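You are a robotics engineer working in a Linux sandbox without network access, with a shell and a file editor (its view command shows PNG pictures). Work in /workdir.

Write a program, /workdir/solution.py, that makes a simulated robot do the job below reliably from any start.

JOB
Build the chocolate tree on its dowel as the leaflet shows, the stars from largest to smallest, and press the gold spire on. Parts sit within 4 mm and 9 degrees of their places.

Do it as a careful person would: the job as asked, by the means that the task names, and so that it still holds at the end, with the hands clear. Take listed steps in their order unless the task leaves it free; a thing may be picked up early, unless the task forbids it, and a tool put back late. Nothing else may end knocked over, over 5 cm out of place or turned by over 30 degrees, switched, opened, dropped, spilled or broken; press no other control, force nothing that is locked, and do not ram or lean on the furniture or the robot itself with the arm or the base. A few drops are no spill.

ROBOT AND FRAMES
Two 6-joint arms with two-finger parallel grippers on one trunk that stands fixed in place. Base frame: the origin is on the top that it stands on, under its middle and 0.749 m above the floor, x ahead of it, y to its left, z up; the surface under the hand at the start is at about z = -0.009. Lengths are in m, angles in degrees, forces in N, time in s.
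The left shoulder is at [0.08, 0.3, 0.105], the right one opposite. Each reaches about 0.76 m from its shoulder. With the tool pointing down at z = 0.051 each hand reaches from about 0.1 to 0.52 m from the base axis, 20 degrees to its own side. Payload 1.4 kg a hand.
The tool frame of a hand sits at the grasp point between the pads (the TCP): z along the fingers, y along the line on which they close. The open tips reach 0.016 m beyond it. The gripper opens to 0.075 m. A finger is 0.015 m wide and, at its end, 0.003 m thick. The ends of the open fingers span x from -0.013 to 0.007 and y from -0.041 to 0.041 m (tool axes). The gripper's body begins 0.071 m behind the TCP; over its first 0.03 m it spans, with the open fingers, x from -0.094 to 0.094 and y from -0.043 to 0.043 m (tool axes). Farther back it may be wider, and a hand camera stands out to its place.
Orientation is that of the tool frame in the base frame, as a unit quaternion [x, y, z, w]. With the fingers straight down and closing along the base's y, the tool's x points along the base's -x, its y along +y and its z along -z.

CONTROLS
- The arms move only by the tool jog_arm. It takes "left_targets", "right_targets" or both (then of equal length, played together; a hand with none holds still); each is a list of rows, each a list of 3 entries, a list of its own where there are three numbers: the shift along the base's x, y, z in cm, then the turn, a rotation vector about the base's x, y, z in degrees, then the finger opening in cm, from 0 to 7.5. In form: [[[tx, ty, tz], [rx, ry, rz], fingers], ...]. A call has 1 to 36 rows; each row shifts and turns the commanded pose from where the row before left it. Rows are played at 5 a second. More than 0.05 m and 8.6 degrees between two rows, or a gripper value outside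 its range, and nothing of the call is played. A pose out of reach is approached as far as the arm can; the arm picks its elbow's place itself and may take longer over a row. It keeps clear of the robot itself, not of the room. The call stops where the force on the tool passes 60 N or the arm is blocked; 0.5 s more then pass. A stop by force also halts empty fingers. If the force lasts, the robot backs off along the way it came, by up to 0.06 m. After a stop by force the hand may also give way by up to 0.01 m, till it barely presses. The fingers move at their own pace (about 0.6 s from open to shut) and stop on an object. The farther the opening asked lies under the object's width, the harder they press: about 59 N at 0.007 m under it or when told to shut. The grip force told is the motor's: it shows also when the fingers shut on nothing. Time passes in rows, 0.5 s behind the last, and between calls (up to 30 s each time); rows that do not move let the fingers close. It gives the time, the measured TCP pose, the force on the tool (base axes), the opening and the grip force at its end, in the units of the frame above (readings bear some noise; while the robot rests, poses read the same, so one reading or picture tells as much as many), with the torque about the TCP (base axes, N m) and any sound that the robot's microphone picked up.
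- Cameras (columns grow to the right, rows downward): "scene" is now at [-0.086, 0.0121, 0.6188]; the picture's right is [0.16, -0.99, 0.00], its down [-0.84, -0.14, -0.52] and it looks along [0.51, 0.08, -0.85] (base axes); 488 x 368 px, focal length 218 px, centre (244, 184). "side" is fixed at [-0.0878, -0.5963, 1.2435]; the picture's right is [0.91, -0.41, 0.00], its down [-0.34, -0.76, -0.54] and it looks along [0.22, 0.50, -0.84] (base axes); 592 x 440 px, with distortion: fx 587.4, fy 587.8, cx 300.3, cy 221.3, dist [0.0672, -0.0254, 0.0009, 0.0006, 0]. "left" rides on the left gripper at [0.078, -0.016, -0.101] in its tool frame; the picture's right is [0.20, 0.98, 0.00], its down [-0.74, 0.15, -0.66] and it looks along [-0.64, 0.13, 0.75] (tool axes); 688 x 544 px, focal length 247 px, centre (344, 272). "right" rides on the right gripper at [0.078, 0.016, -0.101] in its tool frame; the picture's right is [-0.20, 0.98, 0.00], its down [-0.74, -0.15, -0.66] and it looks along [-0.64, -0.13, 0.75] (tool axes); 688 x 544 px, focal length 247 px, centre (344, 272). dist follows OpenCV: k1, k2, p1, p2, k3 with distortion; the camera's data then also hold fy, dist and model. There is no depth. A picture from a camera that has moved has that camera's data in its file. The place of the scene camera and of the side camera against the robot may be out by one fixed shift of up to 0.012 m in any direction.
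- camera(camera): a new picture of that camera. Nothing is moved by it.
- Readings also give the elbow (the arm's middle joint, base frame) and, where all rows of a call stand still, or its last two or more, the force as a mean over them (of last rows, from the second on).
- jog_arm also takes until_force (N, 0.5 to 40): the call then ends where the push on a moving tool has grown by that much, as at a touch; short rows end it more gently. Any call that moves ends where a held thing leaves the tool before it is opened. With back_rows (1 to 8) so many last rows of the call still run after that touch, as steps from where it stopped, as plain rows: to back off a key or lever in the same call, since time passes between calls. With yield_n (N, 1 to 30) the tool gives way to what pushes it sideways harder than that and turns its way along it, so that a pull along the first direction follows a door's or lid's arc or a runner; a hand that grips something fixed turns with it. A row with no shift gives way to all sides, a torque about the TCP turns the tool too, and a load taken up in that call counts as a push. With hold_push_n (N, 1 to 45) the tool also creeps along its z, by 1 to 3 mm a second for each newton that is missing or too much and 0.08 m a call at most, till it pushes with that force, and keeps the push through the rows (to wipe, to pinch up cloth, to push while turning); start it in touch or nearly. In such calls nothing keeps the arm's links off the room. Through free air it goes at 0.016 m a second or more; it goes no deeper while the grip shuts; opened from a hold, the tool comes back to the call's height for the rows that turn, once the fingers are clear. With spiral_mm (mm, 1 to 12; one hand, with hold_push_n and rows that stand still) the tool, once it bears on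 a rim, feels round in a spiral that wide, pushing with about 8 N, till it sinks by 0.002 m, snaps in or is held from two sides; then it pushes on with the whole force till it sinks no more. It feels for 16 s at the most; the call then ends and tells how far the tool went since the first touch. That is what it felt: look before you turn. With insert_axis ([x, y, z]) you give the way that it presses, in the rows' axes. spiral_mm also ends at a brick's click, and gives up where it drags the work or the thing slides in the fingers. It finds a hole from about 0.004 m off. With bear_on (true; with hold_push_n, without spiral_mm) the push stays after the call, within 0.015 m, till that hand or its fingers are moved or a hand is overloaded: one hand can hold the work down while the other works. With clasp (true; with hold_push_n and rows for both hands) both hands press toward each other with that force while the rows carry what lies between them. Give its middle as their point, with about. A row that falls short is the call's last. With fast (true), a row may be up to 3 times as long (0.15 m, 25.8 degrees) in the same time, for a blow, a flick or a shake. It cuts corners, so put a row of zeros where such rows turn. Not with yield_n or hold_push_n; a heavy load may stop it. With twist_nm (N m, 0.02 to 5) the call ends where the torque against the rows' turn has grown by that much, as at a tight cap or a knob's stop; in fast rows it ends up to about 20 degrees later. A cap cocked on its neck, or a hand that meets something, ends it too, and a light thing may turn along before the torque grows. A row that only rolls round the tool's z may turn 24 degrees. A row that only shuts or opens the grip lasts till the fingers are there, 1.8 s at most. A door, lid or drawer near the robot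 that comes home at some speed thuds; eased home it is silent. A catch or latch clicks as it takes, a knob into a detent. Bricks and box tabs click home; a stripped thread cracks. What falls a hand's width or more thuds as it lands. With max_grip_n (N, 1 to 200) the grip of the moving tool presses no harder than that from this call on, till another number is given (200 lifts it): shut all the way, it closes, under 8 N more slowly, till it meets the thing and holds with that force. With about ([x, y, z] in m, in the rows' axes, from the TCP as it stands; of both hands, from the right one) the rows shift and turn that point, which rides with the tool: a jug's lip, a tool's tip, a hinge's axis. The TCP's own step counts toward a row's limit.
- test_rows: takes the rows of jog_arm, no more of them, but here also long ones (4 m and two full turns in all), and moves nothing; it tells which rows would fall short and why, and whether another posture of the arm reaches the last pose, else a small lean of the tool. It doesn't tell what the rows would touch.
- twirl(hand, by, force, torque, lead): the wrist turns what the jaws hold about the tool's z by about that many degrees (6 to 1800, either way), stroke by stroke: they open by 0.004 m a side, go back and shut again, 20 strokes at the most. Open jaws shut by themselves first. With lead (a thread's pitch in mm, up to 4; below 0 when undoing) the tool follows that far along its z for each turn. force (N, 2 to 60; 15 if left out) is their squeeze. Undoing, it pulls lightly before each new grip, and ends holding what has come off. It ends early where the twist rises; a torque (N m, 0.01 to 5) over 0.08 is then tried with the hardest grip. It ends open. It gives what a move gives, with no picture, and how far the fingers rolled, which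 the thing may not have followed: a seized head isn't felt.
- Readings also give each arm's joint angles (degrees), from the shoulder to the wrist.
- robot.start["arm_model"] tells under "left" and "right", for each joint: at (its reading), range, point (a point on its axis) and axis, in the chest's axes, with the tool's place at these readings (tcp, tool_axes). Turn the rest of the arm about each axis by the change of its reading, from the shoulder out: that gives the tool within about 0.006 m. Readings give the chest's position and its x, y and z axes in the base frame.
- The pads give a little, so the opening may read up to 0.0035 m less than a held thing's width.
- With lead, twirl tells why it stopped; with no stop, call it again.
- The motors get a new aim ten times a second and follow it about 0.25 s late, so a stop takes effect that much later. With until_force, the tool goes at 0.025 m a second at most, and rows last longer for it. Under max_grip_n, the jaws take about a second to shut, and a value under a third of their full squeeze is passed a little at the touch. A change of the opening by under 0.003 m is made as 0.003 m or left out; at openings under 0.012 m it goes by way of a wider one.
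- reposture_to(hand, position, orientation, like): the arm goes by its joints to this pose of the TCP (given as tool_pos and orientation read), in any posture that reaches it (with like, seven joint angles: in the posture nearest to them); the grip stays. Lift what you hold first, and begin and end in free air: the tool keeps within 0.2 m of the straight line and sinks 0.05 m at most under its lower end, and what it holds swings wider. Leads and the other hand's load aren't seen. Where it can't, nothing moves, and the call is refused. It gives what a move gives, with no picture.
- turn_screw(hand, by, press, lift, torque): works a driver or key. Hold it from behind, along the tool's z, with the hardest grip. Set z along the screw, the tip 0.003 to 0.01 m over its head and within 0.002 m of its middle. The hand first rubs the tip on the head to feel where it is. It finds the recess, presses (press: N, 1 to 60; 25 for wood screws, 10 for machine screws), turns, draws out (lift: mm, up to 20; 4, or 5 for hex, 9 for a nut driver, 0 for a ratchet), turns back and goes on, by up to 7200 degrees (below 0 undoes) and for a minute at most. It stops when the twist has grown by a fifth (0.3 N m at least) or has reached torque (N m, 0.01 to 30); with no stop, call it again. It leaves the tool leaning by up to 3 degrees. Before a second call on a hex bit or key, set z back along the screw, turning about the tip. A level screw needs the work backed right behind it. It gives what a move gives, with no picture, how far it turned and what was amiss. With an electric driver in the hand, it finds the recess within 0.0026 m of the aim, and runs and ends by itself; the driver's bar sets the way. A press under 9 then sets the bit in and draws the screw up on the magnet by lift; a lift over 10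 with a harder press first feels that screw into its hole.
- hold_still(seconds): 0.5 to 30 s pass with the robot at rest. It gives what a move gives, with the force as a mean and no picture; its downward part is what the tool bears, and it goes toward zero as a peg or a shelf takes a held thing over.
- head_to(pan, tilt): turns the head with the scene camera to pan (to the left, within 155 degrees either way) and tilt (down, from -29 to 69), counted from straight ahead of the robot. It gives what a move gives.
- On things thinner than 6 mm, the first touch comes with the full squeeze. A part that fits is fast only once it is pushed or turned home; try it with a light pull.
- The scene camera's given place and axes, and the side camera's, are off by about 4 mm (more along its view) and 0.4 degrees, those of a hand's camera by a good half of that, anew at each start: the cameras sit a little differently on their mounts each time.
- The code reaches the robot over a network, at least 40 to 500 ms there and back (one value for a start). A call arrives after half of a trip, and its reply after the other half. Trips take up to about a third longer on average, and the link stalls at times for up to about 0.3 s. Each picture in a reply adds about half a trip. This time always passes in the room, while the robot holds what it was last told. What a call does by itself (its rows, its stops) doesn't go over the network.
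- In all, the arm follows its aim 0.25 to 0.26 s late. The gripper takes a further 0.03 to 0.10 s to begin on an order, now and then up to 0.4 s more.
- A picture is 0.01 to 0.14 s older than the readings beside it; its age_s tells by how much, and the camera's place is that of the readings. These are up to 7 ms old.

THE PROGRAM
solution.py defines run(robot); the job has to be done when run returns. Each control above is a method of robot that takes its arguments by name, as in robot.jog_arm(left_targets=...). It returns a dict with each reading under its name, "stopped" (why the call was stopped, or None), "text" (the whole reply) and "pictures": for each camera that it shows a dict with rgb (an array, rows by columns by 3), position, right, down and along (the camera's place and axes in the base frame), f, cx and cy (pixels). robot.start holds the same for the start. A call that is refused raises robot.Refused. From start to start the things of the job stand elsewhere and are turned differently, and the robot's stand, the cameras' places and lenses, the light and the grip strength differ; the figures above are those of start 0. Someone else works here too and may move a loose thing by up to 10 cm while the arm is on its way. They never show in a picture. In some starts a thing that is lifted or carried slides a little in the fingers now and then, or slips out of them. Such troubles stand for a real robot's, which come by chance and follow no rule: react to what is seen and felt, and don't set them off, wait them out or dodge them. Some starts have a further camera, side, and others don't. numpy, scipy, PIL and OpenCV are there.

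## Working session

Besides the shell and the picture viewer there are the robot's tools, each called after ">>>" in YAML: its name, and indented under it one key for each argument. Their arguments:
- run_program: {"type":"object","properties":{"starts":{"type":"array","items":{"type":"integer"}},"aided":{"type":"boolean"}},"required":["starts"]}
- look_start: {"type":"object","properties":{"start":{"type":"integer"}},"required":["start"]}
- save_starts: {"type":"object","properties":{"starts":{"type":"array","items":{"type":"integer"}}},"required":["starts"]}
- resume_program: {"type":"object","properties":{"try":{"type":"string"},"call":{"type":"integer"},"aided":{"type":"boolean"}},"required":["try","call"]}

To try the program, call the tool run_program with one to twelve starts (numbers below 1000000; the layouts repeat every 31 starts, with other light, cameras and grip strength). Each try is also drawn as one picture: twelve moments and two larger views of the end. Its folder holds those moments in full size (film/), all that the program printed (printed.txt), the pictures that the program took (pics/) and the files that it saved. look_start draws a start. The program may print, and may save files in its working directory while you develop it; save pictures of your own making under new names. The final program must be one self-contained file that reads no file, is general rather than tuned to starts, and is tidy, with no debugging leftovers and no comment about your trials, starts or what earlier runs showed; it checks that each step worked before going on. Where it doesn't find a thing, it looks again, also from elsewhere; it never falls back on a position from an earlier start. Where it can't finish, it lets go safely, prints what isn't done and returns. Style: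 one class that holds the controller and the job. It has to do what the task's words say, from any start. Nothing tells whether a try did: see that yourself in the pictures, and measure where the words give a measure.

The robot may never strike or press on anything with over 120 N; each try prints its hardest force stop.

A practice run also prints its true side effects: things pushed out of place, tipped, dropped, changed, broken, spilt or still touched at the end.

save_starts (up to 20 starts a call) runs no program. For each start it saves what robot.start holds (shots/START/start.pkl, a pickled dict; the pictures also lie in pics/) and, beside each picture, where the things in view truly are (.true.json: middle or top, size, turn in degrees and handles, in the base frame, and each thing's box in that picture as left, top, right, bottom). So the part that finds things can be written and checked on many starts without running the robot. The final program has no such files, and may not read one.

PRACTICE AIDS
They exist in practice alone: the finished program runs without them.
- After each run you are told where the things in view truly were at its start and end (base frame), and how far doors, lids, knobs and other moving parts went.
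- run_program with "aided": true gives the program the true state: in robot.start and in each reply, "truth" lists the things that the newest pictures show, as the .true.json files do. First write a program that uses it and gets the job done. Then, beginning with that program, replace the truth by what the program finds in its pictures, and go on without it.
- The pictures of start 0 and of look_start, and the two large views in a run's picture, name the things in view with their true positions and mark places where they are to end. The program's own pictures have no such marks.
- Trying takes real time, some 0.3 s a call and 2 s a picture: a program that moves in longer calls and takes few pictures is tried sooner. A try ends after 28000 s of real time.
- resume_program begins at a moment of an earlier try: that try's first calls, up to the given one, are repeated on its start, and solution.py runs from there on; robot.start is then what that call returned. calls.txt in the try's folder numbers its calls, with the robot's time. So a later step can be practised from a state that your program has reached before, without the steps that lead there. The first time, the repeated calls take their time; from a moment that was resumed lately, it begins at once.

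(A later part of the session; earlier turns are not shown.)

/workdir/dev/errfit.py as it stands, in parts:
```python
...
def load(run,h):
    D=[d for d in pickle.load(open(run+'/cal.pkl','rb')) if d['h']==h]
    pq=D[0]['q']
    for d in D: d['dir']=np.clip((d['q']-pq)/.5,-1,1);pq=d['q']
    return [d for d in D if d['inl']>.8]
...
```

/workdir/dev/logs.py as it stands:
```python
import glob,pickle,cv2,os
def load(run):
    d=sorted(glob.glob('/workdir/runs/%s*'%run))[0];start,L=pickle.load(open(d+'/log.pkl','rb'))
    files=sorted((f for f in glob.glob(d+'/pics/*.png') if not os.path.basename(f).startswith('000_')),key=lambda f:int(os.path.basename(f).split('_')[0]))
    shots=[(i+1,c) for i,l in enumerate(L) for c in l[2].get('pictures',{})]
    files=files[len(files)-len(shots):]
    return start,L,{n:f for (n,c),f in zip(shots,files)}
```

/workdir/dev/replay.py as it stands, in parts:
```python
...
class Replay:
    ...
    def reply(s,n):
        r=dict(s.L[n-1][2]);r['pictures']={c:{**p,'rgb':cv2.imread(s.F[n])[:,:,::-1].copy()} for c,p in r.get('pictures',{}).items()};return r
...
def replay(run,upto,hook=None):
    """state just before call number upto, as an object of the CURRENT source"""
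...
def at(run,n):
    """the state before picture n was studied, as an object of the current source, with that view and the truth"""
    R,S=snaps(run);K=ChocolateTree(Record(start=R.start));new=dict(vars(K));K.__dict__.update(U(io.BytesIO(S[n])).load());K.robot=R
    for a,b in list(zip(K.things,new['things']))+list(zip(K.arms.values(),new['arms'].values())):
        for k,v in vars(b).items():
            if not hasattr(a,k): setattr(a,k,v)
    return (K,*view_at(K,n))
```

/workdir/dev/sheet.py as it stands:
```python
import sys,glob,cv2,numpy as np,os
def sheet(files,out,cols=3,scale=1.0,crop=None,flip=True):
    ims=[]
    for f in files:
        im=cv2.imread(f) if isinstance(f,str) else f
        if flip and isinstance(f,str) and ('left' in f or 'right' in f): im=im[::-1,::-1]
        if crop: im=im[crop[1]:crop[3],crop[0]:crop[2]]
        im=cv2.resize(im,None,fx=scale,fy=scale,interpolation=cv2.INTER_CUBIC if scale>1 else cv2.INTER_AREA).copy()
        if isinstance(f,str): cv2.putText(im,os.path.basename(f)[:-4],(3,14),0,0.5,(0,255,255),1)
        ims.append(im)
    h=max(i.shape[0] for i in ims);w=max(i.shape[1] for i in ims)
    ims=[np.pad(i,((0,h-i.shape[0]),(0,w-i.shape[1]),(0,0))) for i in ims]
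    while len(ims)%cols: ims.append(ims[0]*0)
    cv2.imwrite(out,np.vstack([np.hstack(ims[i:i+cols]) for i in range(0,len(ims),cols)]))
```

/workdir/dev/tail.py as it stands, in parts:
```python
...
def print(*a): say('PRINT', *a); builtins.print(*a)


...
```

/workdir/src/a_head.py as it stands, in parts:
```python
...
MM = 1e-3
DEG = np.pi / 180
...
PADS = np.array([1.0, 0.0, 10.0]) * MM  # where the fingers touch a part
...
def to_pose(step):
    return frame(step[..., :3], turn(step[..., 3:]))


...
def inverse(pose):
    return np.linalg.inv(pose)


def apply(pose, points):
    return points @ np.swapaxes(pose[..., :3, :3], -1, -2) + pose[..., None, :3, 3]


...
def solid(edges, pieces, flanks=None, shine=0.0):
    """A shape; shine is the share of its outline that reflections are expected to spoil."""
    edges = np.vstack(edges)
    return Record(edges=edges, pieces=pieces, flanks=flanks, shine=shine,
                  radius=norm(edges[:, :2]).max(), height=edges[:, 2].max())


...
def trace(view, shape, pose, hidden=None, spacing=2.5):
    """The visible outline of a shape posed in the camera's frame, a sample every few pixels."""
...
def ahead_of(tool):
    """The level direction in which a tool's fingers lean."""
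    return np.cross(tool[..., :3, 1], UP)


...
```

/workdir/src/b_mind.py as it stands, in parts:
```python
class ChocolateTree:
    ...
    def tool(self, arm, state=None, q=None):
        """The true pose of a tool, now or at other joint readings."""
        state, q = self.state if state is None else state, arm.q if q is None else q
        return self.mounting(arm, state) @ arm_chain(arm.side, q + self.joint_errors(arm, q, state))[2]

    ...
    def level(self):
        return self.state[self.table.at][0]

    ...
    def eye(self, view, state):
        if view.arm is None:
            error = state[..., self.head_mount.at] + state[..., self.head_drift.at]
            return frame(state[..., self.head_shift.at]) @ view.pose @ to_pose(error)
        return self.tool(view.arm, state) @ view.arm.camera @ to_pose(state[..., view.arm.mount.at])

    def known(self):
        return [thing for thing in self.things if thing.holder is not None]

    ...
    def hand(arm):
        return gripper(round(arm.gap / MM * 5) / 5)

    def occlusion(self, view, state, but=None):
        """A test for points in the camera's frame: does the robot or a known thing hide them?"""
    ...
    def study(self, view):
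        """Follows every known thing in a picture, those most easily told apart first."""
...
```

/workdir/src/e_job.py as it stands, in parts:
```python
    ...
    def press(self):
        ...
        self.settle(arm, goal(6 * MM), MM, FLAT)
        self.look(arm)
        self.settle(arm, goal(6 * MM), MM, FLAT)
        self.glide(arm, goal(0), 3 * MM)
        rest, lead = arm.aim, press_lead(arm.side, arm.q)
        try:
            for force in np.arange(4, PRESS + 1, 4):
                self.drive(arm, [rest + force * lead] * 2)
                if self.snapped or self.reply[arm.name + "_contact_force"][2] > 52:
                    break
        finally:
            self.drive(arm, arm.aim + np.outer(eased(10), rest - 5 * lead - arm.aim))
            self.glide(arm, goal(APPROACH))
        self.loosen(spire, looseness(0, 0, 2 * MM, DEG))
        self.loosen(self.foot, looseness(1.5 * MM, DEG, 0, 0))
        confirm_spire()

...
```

View /workdir/runs/074_start256/film.png

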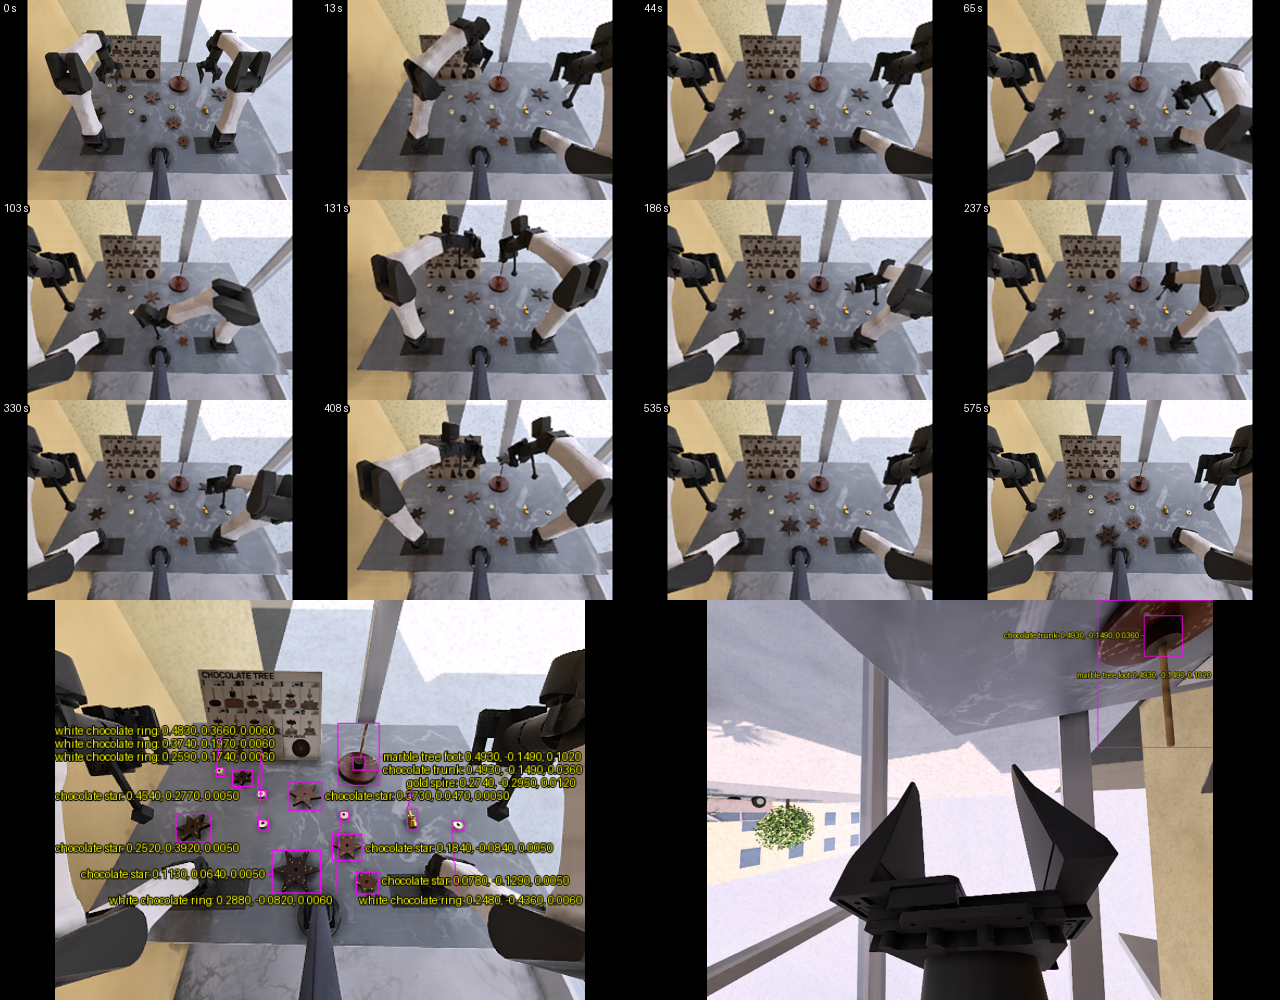

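```bash
cd /workdir; cat dev/common.py | cut -c1-220; cat dev/gl.py | cut -c1-250; grep "survey" runs/074_start256/dev.txt; python dev/gl.py 074_start256 right 148 164
```

```text
import sys,pickle,json,glob,time,types,os
sys.path[:0]=['/workdir/dev']
import numpy as np,cv2
np.set_printoptions(precision=3,suppress=True,linewidth=200)
def source(): return ''.join(open(f).read() for f in sorted(glob.glob('/workdir/src/*.py')))
open('/tmp/prog.py','w').write(source());sys.path.insert(0,'/tmp')
import prog
from prog import *
from sheet import sheet
def tname(t):
    n=t['name']
    if 'star' in n: return 'star %d'%(1+int(np.argmin([abs(s[0]*2e-3-t['size'][0]) for s in STARS.values()])))
    return n.split()[-1]
def alltruth(st):
    Tt={}
    for f in glob.glob(f'/workdir/shots/{st%31}/pics/*.true.json'):
        for t in json.load(open(f))['things']: Tt[(t['name'],tuple(t['centre']))]=t
    return list(Tt.values())
def true_rest(t):
    n=tname(t);c=np.array([*t['centre'][:2],0]);y=t['yaw']*DEG
    if n=='leaflet': return frame(c,turn(UP*y))@frame((0,-.0965,0))
    return lying(n,c,y+np.pi*(n=='spire'),n=='spire')
def overlay(J,view,things=None,z=1,box=None):
    im=((np.clip(view.image[:,:,2::-1]/255.,0,1))**.8*255).astype('u1');h,w=im.shape[:2];box=box or (0,0,w,h)
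    im=cv2.resize(im[box[1]:box[3],box[0]:box[2]],None,fx=z,fy=z,interpolation=cv2.INTER_CUBIC)
    for t in things or J.known():
        o=trace(view,t.shape,inverse(J.eye(view,J.state))@J.pose(t),J.occlusion(view,J.state,t))
        for u in (o.uv-box[:2]+.5)*z-.5: cv2.circle(im,tuple(int(round(a)) for a in u),1 if z>1.5 else 0,(0,255,0) if id(t) in view.fits else (0,0,255),-1)
    return im[::-1,::-1].copy() if view.arm else im
def errors(J,tr):
    o=[]
    for th in J.known():
        if th.holder is not J.table or th is J.leaflet: continue
        M=J.pose(th);c=middle(th.name,M);C=[t for t in tr if tname(t)==th.name];t=min(C,key=lambda t:norm(c-t['centre']))
        o.append((th.name,(c-t['centre'])*1e3))
    return o
def restored(start,run='007_start8'):
    J=ChocolateTree(Record(start=start));J.state,J.cov,L=pickle.load(open(f'/workdir/dev/{run}.state','rb'))
    for t,(k,r,s) in zip(J.things,L): t.holder=J.table if k else None;t.rest=r;t.sightings=s
    for a in J.arms.values(): J.fade(a.drift,0)
    return J
def zoom(J,v,th,size=420,pad=10,at=None,r=None):
    C=inverse(J.eye(v,J.state))@J.pose(th);uv=trace(v,th.shape,C).uv
    c=(uv.min(0)+uv.max(0))/2 if at is None else pixels(v,apply(C,np.array([at],float)))[0];r=r or (uv.max(0)-uv.min(0)).max()/2+pad
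    z=size/2/r*(-1 if v.arm else 1);A=np.array([[z,0,size/2-z*c[0]],[0,z,size/2-z*c[1]]])
    im=cv2.warpAffine(((np.clip(v.image[:,:,2::-1]/255.,0,1))**.8*255).astype('u1'),A,(size,size),flags=cv2.INTER_CUBIC)
    o=trace(v,th.shape,C,J.occlusion(v,J.state,th),1.5)
    for p,w in zip(o.uv@A[:,:2].T+A[:,2],o.outward): cv2.circle(im,tuple(int(round(a)) for a in p),1,((0,255,0) if w else (255,200,0)) if id(th) in v.fits else (0,0,255),-1)
    return im
import sys;sys.path.insert(0,'/workdir/dev')
from replay import *
st,L,F=load(sys.argv[1]);h=sys.argv[2]
for n,(nm,k,r) in enumerate(L,1):
    if int(sys.argv[3])<=n<=int(sys.argv[4]) and nm=='jog_arm' and h+'_targets' in k: print(n,len(k[h+'_targets']),k[h+'_targets'][0][2],{a:round(b,1) for a,b in k.items() if 'targets' not in a},r[h+'_finger_gap'],r[h+'_gripper_force'],r['clock'],r[h
  look 10 l survey fits 1 known 2
  look 14 l survey fits 6 known 7
  look 18 l survey fits 8 known 9
  look 21 l survey fits 10 known 11
  look 24 l survey fits 11 known 13
  look 27 l survey fits 7 known 14
  look 33 r survey fits 1 known 14
  look 37 r survey fits 3 known 14
  look 40 r survey fits 2 known 14
  look 43 r survey fits 6 known 14
  look 46 r survey fits 10 known 14
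  look 49 r survey fits 7 known 15
  look 418 r survey fits 13 known 15 | star 1 q0.88 n301
148 4 7.5 {} 0.0746 0.0 187.7 [0.3926, -0.4164, 0.0277] [-0.7, 0.0, 2.4] 
149 1 7.5 {} 0.0746 0.1 188.5 [0.397, -0.4165, 0.0336] [4.6, -3.8, 0.4] 
150 1 7.5 {} 0.0746 0.0 189.3 [0.3998, -0.4176, 0.037] [-4.7, 2.7, -1.2] 
152 1 7.5 {} 0.0746 0.0 190.4 [0.4003, -0.4176, 0.0375] [-4.0, 2.0, -1.4] 
153 1 7.5 {} 0.0746 0.0 191.2 [0.4009, -0.4179, 0.0379] [-3.7, 2.0, -1.0] 
154 4 7.5 {} 0.0746 0.1 192.7 [0.4087, -0.4212, 0.0257] [-0.9, 0.3, 9.8] 
155 1 7.5 {} 0.0746 0.1 193.5 [0.4086, -0.4209, 0.0254] [-1.8, -0.1, 9.0] 
156 1 7.5 {} 0.0744 0.1 194.3 [0.4003, -0.4184, 0.021] [-0.5, -1.4, 4.5] 
157 1 7.5 {} 0.0748 0.1 195.1 [0.3985, -0.4176, 0.0208] [-1.4, 0.6, 1.9] 
158 2 0 {'max_grip_n': 8} 0.0 12.5 200.9 [0.3969, -0.4183, 0.0203] [-4.0, -0.3, 6.3] 
159 2 0 {} 0.0 11.5 201.9 [0.3969, -0.4183, 0.0203] [-2.5, -1.1, 6.5] 
160 2 7.5 {} 0.0738 0.1 204.2 [0.3873, -0.3931, 0.024] [-10.7, 9.1, 18.2] 
162 14 7.5 {} 0.075 0.1 207.8 [0.2523, -0.3703, 0.2895] [0.4, -0.8, -2.5] 
```

```bash
cd /workdir; cat > dev/x256.py <<'EOF'
import sys;sys.path.insert(0,'/workdir/dev')
from replay import *
run='074_start256'
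ims=[]
def hand_ov(K,v):
    a=v.arm;im=((np.clip(v.image[:,:,2::-1]/255.,0,1))**.6*255).astype('u1').copy()
    pose=inverse(a.camera@to_pose(K.state[a.mount.at]));o=trace(v,solid(K.hand(a).edges,[]),pose)
    for u in o.uv: cv2.circle(im,tuple(int(round(x)) for x in u),1,(0,255,255),-1)
    for t in K.known():
        o=trace(v,t.shape,inverse(K.eye(v,K.state))@K.pose(t),K.occlusion(v,K.state,t))
        for u in o.uv: cv2.circle(im,tuple(int(round(x)) for x in u),0,(0,255,0),-1)
    return im[::-1,::-1]
for n in (10,14,18,21,33,37,40,43,46,49,58,63,147,151,200,302):
    K,v,_=at(run,n);a=v.arm
    print(n,a.name,K.state[a.mount.at]/np.repeat([MM,DEG],3),np.sqrt(np.diag(K.cov)[a.mount.at])/np.repeat([MM,DEG],3),'zero',K.state[a.zero.at]/DEG,'lvl',K.level()*1e3)
    if n in (37,43,151,302):
        K.study(v);ims.append(hand_ov(K,v))
cv2.imwrite('/workdir/v/x256.png',np.vstack([np.hstack(ims[:2]),np.hstack(ims[2:])]))
EOF
python dev/x256.py
```

```text
10 left [-0. -0. -0. -0. -0. -0.] [2.8 2.8 2.8 0.3 0.3 0.3] zero [-0. -0. -0.  1. -0. -0.] lvl 0.578494974595686
14 left [ 2.524  0.448 -2.108 -0.063  0.227 -0.178] [0.667 0.583 0.49  0.203 0.222 0.177] zero [ 0.9    0.624  0.045  1.284  3.119 -2.253] lvl -4.072788107110993
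18 left [ 2.502  0.358 -2.259 -0.128  0.253 -0.229] [0.536 0.443 0.342 0.162 0.186 0.139] zero [ 0.881  0.513  0.329  1.207  3.129 -2.248] lvl -2.66653738098119
21 left [ 2.343  0.316 -2.367 -0.127  0.314 -0.237] [0.445 0.347 0.281 0.121 0.151 0.117] zero [ 0.83   1.044  0.718 -0.071  3.373 -2.492] lvl -4.424412098993139
33 right [0. 0. 0. 0. 0. 0.] [2.8 2.8 2.8 0.3 0.3 0.3] zero [0. 0. 0. 1. 0. 0.] lvl -1.5915516824486768
37 right [-0.61   0.728 -2.243 -0.056 -0.02  -0.077] [0.674 0.586 0.495 0.202 0.222 0.178] zero [-1.046 -0.407  0.49   0.311 -2.306 -1.999] lvl 1.4324222530366586
40 right [-0.571  0.691 -2.347 -0.107 -0.02  -0.133] [0.538 0.445 0.355 0.162 0.185 0.139] zero [-1.459  0.515 -0.277  0.494 -2.899 -4.636] lvl -0.3769550572407646
43 right [-0.51   0.52  -2.446 -0.192 -0.042 -0.155] [0.463 0.37  0.288 0.136 0.161 0.118] zero [-1.173  0.159  0.009  1.171 -2.391 -4.417] lvl 0.719411719169129
46 right [-1.198  0.995 -2.27   0.039  0.172 -0.041] [0.428 0.333 0.277 0.108 0.147 0.114] zero [-0.117  0.57  -1.378  3.166 -1.335 -2.575] lvl 2.6594636598919084
49 right [-1.114  1.044 -2.216  0.076  0.147 -0.053] [0.404 0.328 0.273 0.103 0.133 0.112] zero [-0.623  1.085 -2.322  4.793 -1.161 -2.826] lvl 5.147035266927745
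58 right [-1.54   1.405 -2.058  0.242  0.276  0.019] [0.38  0.313 0.259 0.091 0.126 0.111] zero [-0.845  1.131 -1.43   3.742 -1.188 -2.817] lvl 3.148242067003435
63 right [-1.441  1.481 -2.078  0.256  0.226  0.008] [0.372 0.31  0.251 0.086 0.124 0.11 ] zero [-0.745  1.145 -1.449  3.554 -1.161 -2.719] lvl 2.839671752032568
147 right [-1.257  1.581 -1.946  0.334  0.16  -0.   ] [0.347 0.294 0.238 0.079 0.12  0.108] zero [-0.482  1.286 -1.437  3.478 -1.033 -2.556] lvl 2.4820162375108783
151 right [-1.271  1.634 -1.928  0.362  0.164  0.003] [0.343 0.291 0.237 0.077 0.117 0.107] zero [-0.419  1.255 -1.397  3.53  -0.941 -2.499] lvl 2.478950083900961
200 right [-1.234  1.495 -1.915  0.302  0.157 -0.002] [0.339 0.286 0.236 0.074 0.115 0.107] zero [-0.404  1.246 -1.102  3.511 -0.914 -2.498] lvl 2.344767958768056
302 right [-1.166  1.338 -1.782  0.219 -0.039  0.029] [0.318 0.27  0.213 0.062 0.103 0.105] zero [-0.167  0.878 -0.414  3.354 -0.77  -2.374] lvl 1.7595035756643898
```

View /workdir/v/x256.png

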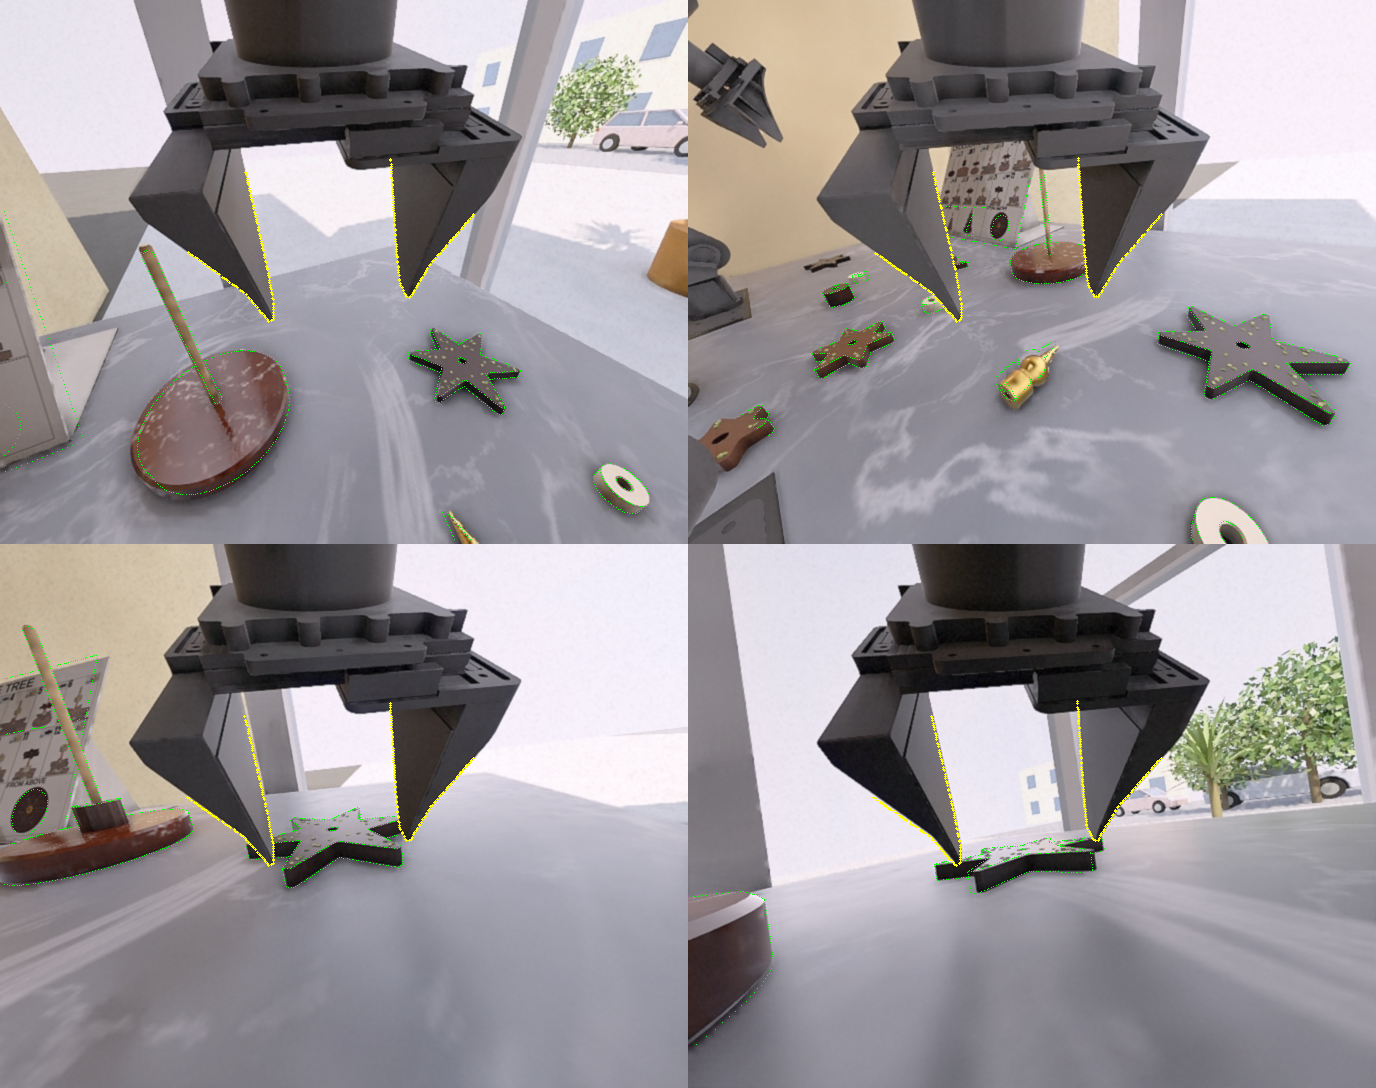

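```bash
cd /workdir; cat > dev/x257.py <<'EOF'
import sys;sys.path.insert(0,'/workdir/dev')
from replay import *
run=sys.argv[1];lo,hi=int(sys.argv[2]),int(sys.argv[3])
np.set_printoptions(precision=1,suppress=True,linewidth=220)
def hook(J,m):
    G={}
    for nm in('glide','settle'):
        def w(arm,tool,*a,_f=getattr(J,nm),_n=nm,**k):
            G['t']=tool;G['n']=_n;return _f(arm,tool,*a,**k)
        setattr(J,nm,w)
    d=J.drive
    def drive(arm,aims,**k):
        q0=arm.q;a0=arm.aim;who=sys._getframe(1).f_code.co_name
        try: d(arm,aims,**k)
        finally:
            if J.robot.n>=lo and 't' in G:
                T=J.tool(arm);e=apply(T,PADS[None])[0]-apply(G['t'],PADS[None])[0];ah=ahead_of(T)
                print(J.robot.n,who[:6],'err(ahead,side,up)',np.array([e@ah,e@T[:3,1],e[2]])*1e3,'lag',(aims[-1]-arm.q)/DEG,'daim',(aims[-1]-a0)/DEG,'dq',(arm.q-q0)/DEG,J.reply[arm.name+'_contact_force'],'%.1f'%(arm.gap*1e3))
    J.drive=drive
replay(run,hi,hook)
EOF
python dev/x257.py 074_start256 146 282 | grep -v travel | awk '$1<190 || $1>262'
```

```text
148 glide err(ahead,side,up) [-6.   2.9 -9.6] lag [ 1.4  0.2 -3.1  2.1  0.2  1.6] daim [ 0.9  3.5  4.  -6.9 -0.3  1. ] dq [ 0.8  3.9  3.6 -7.1 -0.5  0.5] [-0.7, 0.0, 2.4] 74.6
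149 settle err(ahead,side,up) [-1.9  1.6 -3.9] lag [ 1.4  0.2 -3.4  2.4  0.4  1.6] daim [ 0.3 -0.3 -1.2  0.5  0.2  0.4] dq [ 0.2 -0.3 -0.8  0.2 -0.   0.5] [4.6, -3.8, 0.4] 74.6
150 settle err(ahead,side,up) [ 0.5 -0.3 -0.3] lag [ 1.4  0.2 -3.3  2.6  0.4  1.5] daim [ 0.   0.1 -0.8  0.7  0.   0. ] dq [ 0.   0.1 -0.9  0.5  0.   0.1] [-4.7, 2.7, -1.2] 74.6
152 settle err(ahead,side,up) [-0.3  0.4 -0.5] lag [ 1.4  0.4 -3.6  2.8  0.5  1.5] daim [ 0.   0.2 -0.3  0.1  0.   0. ] dq [-0.   0.1 -0.1 -0.1 -0.1 -0.1] [-4.0, 2.0, -1.4] 74.6
153 settle err(ahead,side,up) [ 0.1 -0.1  0. ] lag [ 1.4  0.3 -3.5  2.8  0.5  1.5] daim [-0.   0.  -0.1  0.1  0.  -0. ] dq [-0.   0.1 -0.2  0.1 -0.  -0. ] [-3.7, 2.0, -1.0] 74.6
154 glide err(ahead,side,up) [ 7.8 -6.4  1.8] lag [ 1.5  0.5 -2.6  5.4  0.8  1.8] daim [ 0.1  1.2  4.2 -4.9  0.2 -0.2] dq [ 0.1  1.   3.3 -7.4 -0.  -0.5] [-0.9, 0.3, 9.8] 74.6
155 settle err(ahead,side,up) [ 7.7 -6.1  2.5] lag [ 1.4  0.6 -2.9  6.8  0.9  2. ] daim [ 0.   0.1 -0.4  1.5  0.1  0.1] dq [ 0.1  0.1 -0.   0.1  0.  -0.2] [-1.8, -0.1, 9.0] 74.6
156 settle err(ahead,side,up) [ 0.5 -0.5 -1.6] lag [ 1.4  0.5 -3.   5.7  0.6  2.3] daim [-0.   0.1 -0.4  1.5  0.1  0.2] dq [ 0.   0.2 -0.2  2.5  0.4 -0. ] [-0.5, -1.4, 4.5] 74.4
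157 settle err(ahead,side,up) [-0.9  0.9 -1.6] lag [ 1.4  0.4 -3.2  5.6  0.5  2. ] daim [-0.   0.  -0.5  0.8 -0.   0.3] dq [-0.   0.1 -0.3  0.9  0.1  0.6] [-1.4, 0.6, 1.9] 74.8
158 finger err(ahead,side,up) [-2.9  0.5 -2. ] lag [ 1.2  0.2 -2.7  4.6 -0.3  2. ] daim [0. 0. 0. 0. 0. 0.] dq [ 0.1  0.2 -0.5  1.   0.8  0.1] [-4.0, -0.3, 6.3] 0.0
159 finger err(ahead,side,up) [-2.9  0.5 -2. ] lag [ 1.2  0.2 -2.7  4.6 -0.3  2. ] daim [0. 0. 0. 0. 0. 0.] dq [0. 0. 0. 0. 0. 0.] [-2.5, -1.1, 6.5] 0.0
160 finger err(ahead,side,up) [-4.3 28.2  2.4] lag [ 1.   1.1 -2.6  0.1  5.5 -0.3] daim [0. 0. 0. 0. 0. 0.] dq [ 0.2 -0.9 -0.1  4.6 -5.8  2.3] [-10.7, 9.1, 18.2] 73.8
169 glide err(ahead,side,up) [13.9 -7.  -1.1] lag [ 0.3 -4.6  4.3 -2.6 -6.4  1.9] daim [  0.2   3.    5.3 -10.6  -2.7  -0.6] dq [  0.3   3.    4.5 -11.2  -1.2  -0.2] [3.0, 0.0, 4.7] 74.9
170 settle err(ahead,side,up) [ 8.8 -4.6 -2.3] lag [ 0.3 -4.6  4.1 -2.5 -6.1  2.1] daim [-0.  -0.9  0.8 -0.3 -1.5  0.1] dq [-0.  -0.9  1.  -0.4 -1.8 -0.1] [1.0, -0.7, 2.1] 75.0
171 settle err(ahead,side,up) [ 3.9 -3.5 -2.6] lag [ 0.2 -4.8  4.1 -2.8 -6.3  2.1] daim [-0.  -1.1  0.8 -0.3 -1.5  0.2] dq [-0.  -0.8  0.8  0.  -1.3  0.1] [3.5, 0.3, 1.7] 75.0
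172 settle err(ahead,side,up) [-3.9 -2.1 -2.4] lag [ 0.1 -4.5  3.6 -3.3 -5.8  2.4] daim [-0.1 -1.1  0.7 -0.5 -1.4  0.2] dq [ 0.  -1.4  1.3  0.1 -2.  -0.1] [6.0, -0.2, 0.0] 75.0
173 settle err(ahead,side,up) [-2.6  0.  -1.1] lag [ 0.4 -4.5  3.7 -3.7 -5.2  2.7] daim [-0.1  0.  -0.2 -0.5  0.1  0.3] dq [-0.3  0.1 -0.3 -0.1 -0.5 -0. ] [-2.8, 0.4, -1.2] 75.0
174 settle err(ahead,side,up) [-1.8  0.4 -0.3] lag [ 0.3 -4.4  3.7 -3.9 -5.   2.7] daim [-0.  -0.   0.  -0.4  0.4  0.3] dq [ 0.1 -0.1  0.  -0.2  0.2  0.3] [-1.4, -0.6, -0.2] 75.0
176 settle err(ahead,side,up) [ 2.6 -5.5  0.4] lag [ 0.3 -4.4  3.9 -4.2 -5.1  2.4] daim [ 1.5  0.1  0.  -0.4  0.1 -0.1] dq [ 1.4  0.  -0.1 -0.3  0.1 -0.1] [1.9, -0.3, 0.2] 75.0
177 settle err(ahead,side,up) [ 0.2 -1.8 -0.4] lag [ 0.3 -4.3  3.7 -4.  -5.2  2.1] daim [ 0.7  0.1  0.1 -0.3  0.  -0.1] dq [ 0.7 -0.   0.3 -0.4  0.1  0.2] [-1.8, -1.0, -0.7] 75.0
178 settle err(ahead,side,up) [ 0.5 -0.6  0.3] lag [ 0.4 -4.2  3.6 -3.9 -5.   2.3] daim [ 0.2  0.1 -0.2  0.2  0.1  0.2] dq [ 0.1  0.  -0.1 -0.  -0.  -0. ] [-3.4, -1.4, -0.9] 75.0
179 settle err(ahead,side,up) [-0.1  0.4  0.4] lag [ 0.4 -4.2  3.6 -3.9 -4.9  2.4] daim [ 0.1  0.   0.  -0.   0.   0.1] dq [ 0.1  0.  -0.1  0.1 -0.1  0. ] [-2.7, -1.0, -0.1] 75.0
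180 glide err(ahead,side,up) [23.1  4.2  8.1] lag [ 0.3 -3.7  4.2  0.7 -5.5  1.3] daim [-0.   4.2 -0.2 -0.9  3.4 -1.2] dq [ 0.   3.7 -0.7 -5.6  4.1 -0.2] [-2.0, -0.1, 12.3] 74.9
181 settle err(ahead,side,up) [21.   4.4  7.5] lag [ 0.4 -4.   4.4  2.1 -6.4  1. ] daim [-0.  -0.8  1.1  0.8 -1.5 -0.1] dq [-0.1 -0.4  0.8 -0.6 -0.6  0.2] [0.1, 0.7, 11.1] 75.0
182 settle err(ahead,side,up) [16.7  4.2  6.6] lag [ 0.3 -3.8  4.   3.9 -7.2  0.6] daim [-0.  -0.7  0.9  1.2 -1.5 -0.2] dq [ 0.2 -0.9  1.3 -0.6 -0.7  0.2] [2.2, -1.1, 10.4] 75.0
183 settle err(ahead,side,up) [12.8  4.8  6.2] lag [ 0.3 -3.7  4.1  4.9 -7.4  0.5] daim [-0.  -0.3  0.3  1.5 -1.3 -0.3] dq [-0.1 -0.4  0.2  0.6 -1.1 -0.2] [2.8, 0.0, 12.7] 75.0
184 finger err(ahead,side,up) [12.7  4.8  6.1] lag [ 0.3 -3.7  4.   4.9 -7.4  0.5] daim [0. 0. 0. 0. 0. 0.] dq [ 0. -0.  0. -0.  0.  0.] [2.1, 0.2, 13.3] 75.0
185 glide err(ahead,side,up) [ -1.8 -15.5 -12. ] lag [ 0.2 -4.7  3.2 -2.6 -5.6  1.9] daim [-0.1 -2.3 -9.7 11.2  4.2 -0.5] dq [ 0.  -1.2 -8.9 18.6  2.5 -1.9] [-1.8, -0.5, -0.9] 75.0
265 glide err(ahead,side,up) [ -3.9 -17.1  -8.2] lag [-0.4  0.3 -3.2  5.1 -6.7  2.9] daim [-1.2  4.4  4.  -7.3 -2.1  0.9] dq [-1.3  4.9  3.1 -6.6 -2.2  0.3] [-1.3, -0.1, 0.6] 75.0
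266 settle err(ahead,side,up) [ -2.1 -13.8  -6.2] lag [-0.6  0.4 -3.5  5.8 -7.2  2.7] daim [ 0.  -0.1 -0.5  1.  -1.5  0.4] dq [ 0.3 -0.2 -0.2  0.3 -1.   0.6] [-2.0, -0.2, -1.6] 75.0
267 settle err(ahead,side,up) [-1.5 -8.8 -4.1] lag [-0.5  0.7 -3.9  6.4 -7.2  2.5] daim [ 0.  -0.1 -0.5  1.2 -1.5  0.3] dq [-0.1 -0.4 -0.1  0.7 -1.6  0.6] [1.7, -0.5, -2.0] 75.0
268 settle err(ahead,side,up) [-1.9 -3.  -0.9] lag [-0.3  0.8 -3.6  5.4 -6.9  2.8] daim [ 0.   0.  -0.8  1.5 -1.5  0.2] dq [-0.1 -0.1 -1.1  2.4 -1.8 -0.2] [0.9, 0.0, -2.9] 75.0
269 settle err(ahead,side,up) [ 0.1 -1.2  0.6] lag [-0.2  0.8 -3.5  5.3 -6.7  2.9] daim [ 0.1  0.1 -0.2  0.1 -0.6  0.3] dq [-0.   0.1 -0.4  0.2 -0.8  0.2] [-3.3, 2.4, -0.6] 75.0
270 settle err(ahead,side,up) [ 0.1 -1.   0.9] lag [-0.2  0.8 -3.3  5.1 -6.7  2.9] daim [ 0.2 -0.1  0.2 -0.2  0.1  0.1] dq [ 0.2 -0.1 -0.   0.1  0.1  0.1] [-0.6, 0.5, -1.2] 75.0
272 settle err(ahead,side,up) [-0.5 -0.4 -0.1] lag [-0.3  0.7 -3.1  4.8 -6.6  2.9] daim [ 0.3 -0.1  0.3 -0.3  0.2  0.3] dq [0.4 0.1 0.1 0.  0.2 0.3] [3.1, -2.4, 0.0] 75.0
273 settle err(ahead,side,up) [-0.3  0.1 -0.2] lag [-0.2  0.7 -3.2  4.8 -6.4  3. ] daim [ 0.1  0.  -0.  -0.   0.1  0.1] dq [ 0.1  0.   0.  -0.  -0.1 -0. ] [2.5, -2.1, -0.4] 75.0
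274 glide err(ahead,side,up) [  6.  -16.   -0.6] lag [-0.3  0.3 -2.9  6.8 -5.3  2.5] daim [ 0.1  1.7  3.8 -7.3  5.2 -1. ] dq [ 0.1  2.   3.4 -9.3  4.1 -0.5] [-5.4, -0.8, 12.8] 74.9
275 settle err(ahead,side,up) [  6.  -15.4   0.9] lag [-0.3  0.4 -3.3  8.3 -6.3  2.6] daim [-0.  -0.1 -0.4  1.5 -1.1  0.2] dq [ 0.1 -0.2  0.1 -0.  -0.1  0.1] [-0.7, -1.0, 5.0] 74.8
276 settle err(ahead,side,up) [  4.1 -13.4   0.8] lag [-0.1  0.4 -3.2  8.3 -6.8  2.7] daim [-0.  -0.  -0.4  1.5 -1.1  0.2] dq [-0.3  0.  -0.5  1.5 -0.6  0.1] [-0.6, 1.7, 1.4] 74.9
277 settle err(ahead,side,up) [ 1.3 -8.7  0.1] lag [-0.2  0.5 -3.1  8.  -7.3  2.9] daim [-0.  -0.  -0.3  1.5 -1.3  0.3] dq [ 0.2 -0.1 -0.4  1.8 -0.8  0.2] [2.9, -1.1, -0.2] 74.9
278 finger err(ahead,side,up) [-2.5  0.  -1.9] lag [-0.3  0.5 -3.   6.1 -5.6  2.3] daim [0. 0. 0. 0. 0. 0.] dq [ 0.  -0.1 -0.1  1.9 -1.8  0.5] [-3.2, 1.7, 2.5] 0.0
279 finger err(ahead,side,up) [-2.5  0.  -1.9] lag [-0.3  0.5 -3.   6.1 -5.6  2.3] daim [0. 0. 0. 0. 0. 0.] dq [0. 0. 0. 0. 0. 0.] [-2.6, 1.4, 2.3] 0.0
280 finger err(ahead,side,up) [-3.9 30.   1.4] lag [-0.8  1.4 -2.9  2.4  1.3 -0.3] daim [0. 0. 0. 0. 0. 0.] dq [ 0.6 -0.8 -0.2  3.8 -6.8  2.6] [-10.2, 8.5, 21.5] 73.6
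281 glide err(ahead,side,up) [ -5.1 -23.4 -13.4] lag [-0.4  0.5 -4.   6.3 -6.2  2.5] daim [-0.5 -4.3 -6.6  8.2  6.3 -2.5] dq [-0.9 -3.5 -5.4  4.3 13.7 -5.3] [0.8, 0.6, -2.9] 75.0
```

```bash
cd /workdir; python dev/x257.py 074_start256 108 146; python - <<'EOF'
import sys;sys.path.insert(0,'/workdir/dev')
from replay import *
st,L,F=load('074_start256')
for n,(nm,k,r) in enumerate(L,1):
    if 'refused' in r: print(n,r)
    elif nm=='jog_arm' and 'out of reach' in r['text']: print(n,r['stopped'],r['text'][:900],'\n')
EOF
grep -l "out of reach" runs/0[4-7]*/dev.txt
```

```text
108 settle err(ahead,side,up) [-0.2  0.1 -0.2] lag [-0.  -0.2  0.3 -1.1  0.2  0.1] daim [-0.  -0.1  0.2 -0.1 -0.  -0. ] dq [-0.  -0.   0.1  0.  -0.   0. ] [4.1, 1.9, 2.4] 36.7
109 glide err(ahead,side,up) [ 0.1  0.1 -0.1] lag [ 0.  -0.4  0.7 -1.4  0.3  0.1] daim [ 0.  -0.6  3.3 -2.9  0.1  0. ] dq [ 0.  -0.4  2.9 -2.5  0.   0. ] [3.8, 0.1, 1.1] 36.7
112 glide err(ahead,side,up) [ 0.2 -0.2  0.4] lag [-0.1 -0.1  0.1 -0.8  0.  -0.1] daim [ 0.1 -0.6  6.4 -5.7  0.2 -0.1] dq [ 0.2 -0.8  6.7 -6.2  0.4 -0.1] [3.7, 1.1, 2.5] 36.7
113 glide err(ahead,side,up) [ 1.  -0.3  2.8] lag [-0.   0.2  0.  -0.3 -0.1 -0.2] daim [-0.   0.1  5.4 -5.2 -0.2 -0. ] dq [-0.1 -0.2  5.5 -5.7 -0.1  0.1] [1.6, 1.3, 1.6] 36.7
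114 settle err(ahead,side,up) [ 1.  -0.2 -0.1] lag [-0.1  0.1 -0.1  0.1 -0.1 -0.1] daim [ 0.  -0.2  0.7 -0.5  0.   0. ] dq [ 0.1 -0.1  0.8 -0.9  0.  -0.1] [5.0, 1.2, 2.5] 36.7
115 settle err(ahead,side,up) [ 1.   0.  -0.1] lag [-0.1  0.4 -0.8  1.2 -0.2 -0.1] daim [-0.   0.3 -0.7  1.1 -0.1 -0. ] dq [ 0. -0.  0.  0.  0.  0.] [-0.3, -0.3, -2.4] 36.7
116 glide err(ahead,side,up) [1.3 0.3 5.1] lag [-0.2  0.4 -0.   0.7 -0.3 -0.2] daim [-0.   0.8  4.3 -4.2 -0.2 -0. ] dq [ 0.   0.8  3.5 -3.7 -0.1 -0. ] [2.0, 0.2, 1.0] 36.7
117 settle err(ahead,side,up) [1.2 0.1 1.6] lag [-0.2  0.4 -0.1  1.  -0.4 -0.2] daim [-0.  -0.1  1.  -0.9 -0.  -0. ] dq [-0.  -0.1  1.  -1.2  0.1  0.1] [3.6, 1.0, 3.3] 36.7
118 settle err(ahead,side,up) [1.3 0.  0.1] lag [-0.2  0.2 -0.   1.3 -0.3 -0.2] daim [-0.  -0.2  0.5 -0.3 -0.  -0. ] dq [-0.1 -0.   0.4 -0.5 -0.  -0.1] [2.7, 1.7, 2.8] 36.7
119 glide err(ahead,side,up) [1.8 0.5 2.4] lag [-0.1  0.3 -0.1  2.  -0.1 -0.2] daim [-0.   1.1  4.1 -4.5 -0.1 -0. ] dq [-0.   1.   4.2 -5.2 -0.3 -0. ] [2.5, 0.9, 2.4] 36.7
120 settle err(ahead,side,up) [1.5 0.5 1.8] lag [-0.1  0.4 -0.2  2.4  0.1 -0.1] daim [-0.   0.1 -0.1  0.5  0.1  0. ] dq [-0.1  0.1 -0.   0.1 -0.1 -0. ] [4.2, 2.0, 2.2] 36.7
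121 settle err(ahead,side,up) [1.6 0.8 0.2] lag [-0.1  0.2 -0.1  2.7  0.1 -0.2] daim [-0.1 -0.2  0.5 -0.3 -0.1 -0. ] dq [-0.1 -0.   0.5 -0.7 -0.1 -0. ] [6.7, 2.5, 0.9] 36.7
122 glide err(ahead,side,up) [2.2 0.1 3.8] lag [-0.   0.3  0.1  1.8  0.3 -0.1] daim [ 0.1  1.6  3.7 -5.7  0.4  0. ] dq [-0.   1.5  3.4 -4.8  0.3  0. ] [-1.0, -0.7, 1.2] 36.7
123 settle err(ahead,side,up) [2.2 0.2 2.6] lag [0.1 0.3 0.3 2.  0.4 0. ] daim [-0.  -0.2  0.9 -0.7 -0.  -0. ] dq [-0.1 -0.1  0.7 -0.9 -0.2 -0.2] [1.6, 1.2, 5.3] 36.7
124 settle err(ahead,side,up) [2.2 0.2 2.2] lag [ 0.   0.4 -0.   3.   0.5 -0. ] daim [ 0.1  0.2 -0.3  0.9  0.2  0.1] dq [ 0.1  0.   0.1 -0.1  0.1  0.2] [-0.4, -0.3, 3.9] 36.6
125 finger err(ahead,side,up) [3.  0.2 3.2] lag [ 0.1  0.5 -0.   3.3  0.6 -0.1] daim [0. 0. 0. 0. 0. 0.] dq [-0.1 -0.  -0.  -0.2 -0.1  0. ] [-3.2, -0.2, -0.9] 49.7
127 travel err(ahead,side,up) [-101.1  548.1  193.7] lag [-0.1 -0.3  0.3  0.2  0.3  0.3] daim [-40.6 -52.6  17.6  56.4  42.6  15.7] dq [-40.6 -52.3  17.7  55.6  41.7  15.6] [0.3, -1.3, 1.4] 75.0
129 travel err(ahead,side,up) [-184.8 -258.9  181.4] lag [ 2.9  3.3 -4.3  1.3  2.2  2.3] daim [-34.6 -40.5 -23.   70.2   1.   -0.2] dq [-37.5 -43.8 -18.7  68.9  -1.2  -2.5] [-0.1, 0.9, 1.6] 49.7
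130 finger err(ahead,side,up) [-185.  -258.1  181. ] lag [ 2.9  3.1 -4.3  1.2  2.2  2.3] daim [0. 0. 0. 0. 0. 0.] dq [-0.   0.1  0.   0.  -0.1  0. ] [0.3, 0.3, -1.6] 74.6
135 travel err(ahead,side,up) [  60.8 -274.9  -39.7] lag [ 1.6  1.3 -3.7  2.5  1.5  1.8] daim [  4.6  24.1  35.  -44.5  18.2  27.6] dq [  5.9  25.9  34.5 -45.8  19.   28. ] [-0.7, -0.5, 2.5] 74.6
138 travel err(ahead,side,up) [ -98.2 -323.3    2.2] lag [ 2.2  0.6 -3.4  1.6  1.1  1.5] daim [-23.6  -4.7  -3.2  -1.5 -35.  -47.4] dq [-24.3  -3.9  -3.5  -0.6 -34.8 -47.2] [2.6, -0.9, 1.4] 74.6
141 travel err(ahead,side,up) [-186.1 -257.7  181.2] lag [ 3.9  2.9 -4.   1.   3.   2.9] daim [ 19.2 -19.6 -31.9  46.1  16.6  19.8] dq [ 17.5 -21.8 -31.3  46.8  14.6  18.2] [0.0, -1.5, 0.9] 74.6
146 travel err(ahead,side,up) [-186.1 -257.7  181.2] lag [ -6.1  40.5  18.3 -40.7 -18.9 -33.5] daim [-10.   37.6  22.3 -41.7 -22.  -36.5] dq [0. 0. 0. 0. 0. 0.] [0.0, -1.5, 0.9] 74.6
125 None clock: 159.9
left_tool_pos: [0.4839, -0.0034, 0.2761]
left_orientation: [0.455, 0.655, -0.36, 0.484]
left_contact_force: [-5.2, 2.1, -2.6]
left_mean force: [-5.2, 2.0, -2.93]
left_moment: [0.0, 0.03, 0.04]
left_finger_gap: 0.075
left_gripper_force: 0.0
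left_joint angles: [23.3, 16.1, 0.0, 79.9, 16.9, 44.2, -15.0]
left_elbow: [0.1461, 0.2631, 0.359]
right_tool_pos: [0.4834, -0.1491, 0.1053]
right_orientation: [-0.134, 0.878, 0.086, 0.451]
right_contact_force: [-3.2, -0.2, -0.9]
right_mean force: [-2.13, -0.45, -0.11]
right_moment: [0.02, -0.08, -0.01]
right_finger_gap: 0.0497
right_gripper_force: 0.2
right_joint angles: [19.4, 4.9, 0.0, 119.3, 1.2, 89.9, 2.0]
right_elbow: [0.1, -0.2861, 0.368]
right hand out of reach, approached as far as the arm can: row 1 (row 1: the arm can't take that pose from this posture; short by 0.0 m and 4.0 degrees)
right joints allow a turn about the tool's z  

160 None clock: 204.2
left_tool_pos: [0.2477, 0.3458, 0.2898]
left_orientation: [-0.129, 0.911, 0.025, 0.391]
left_contact_force: [1.0, -1.1, 1.9]
left_mean force: [0.74, -1.06, 1.92]
left_moment: [0.0, -0.06, -0.04]
left_finger_gap: 0.075
left_gripper_force: 0.0
left_joint angles: [-17.1, -36.2, 0.0, 97.7, 72.5, 86.1, 0.6]
left_elbow: [-0.07, 0.2599, 0.3179]
right_tool_pos: [0.3873, -0.3931, 0.024]
right_orientation: [-0.113, 0.944, 0.093, 0.295]
right_contact_force: [-10.7, 9.1, 18.2]
right_mean force: [-7.48, 6.67, 13.01]
right_moment: [-0.6, -0.04, -0.2]
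right_finger_gap: 0.0738
right_gripper_force: 0.1
right_joint angles: [-24.9, 5.7, 0.0, 125.7, 23.2, 63.5, -32.4]
right_elbow: [0.1022, -0.319, 0.3679]
right hand out of reach, approached as far as the arm can: row 1 (row 1: the arm can't take that pose from this posture; short by 0.0 m and 3.0 degrees)
right joints allow a turn about the too 

445 {'refused': 'row 1 steps farther than a row can; nothing moved'}
runs/049_start215/dev.txt
runs/057_start227/dev.txt
runs/067_start246/dev.txt
runs/074_start256/dev.txt
```

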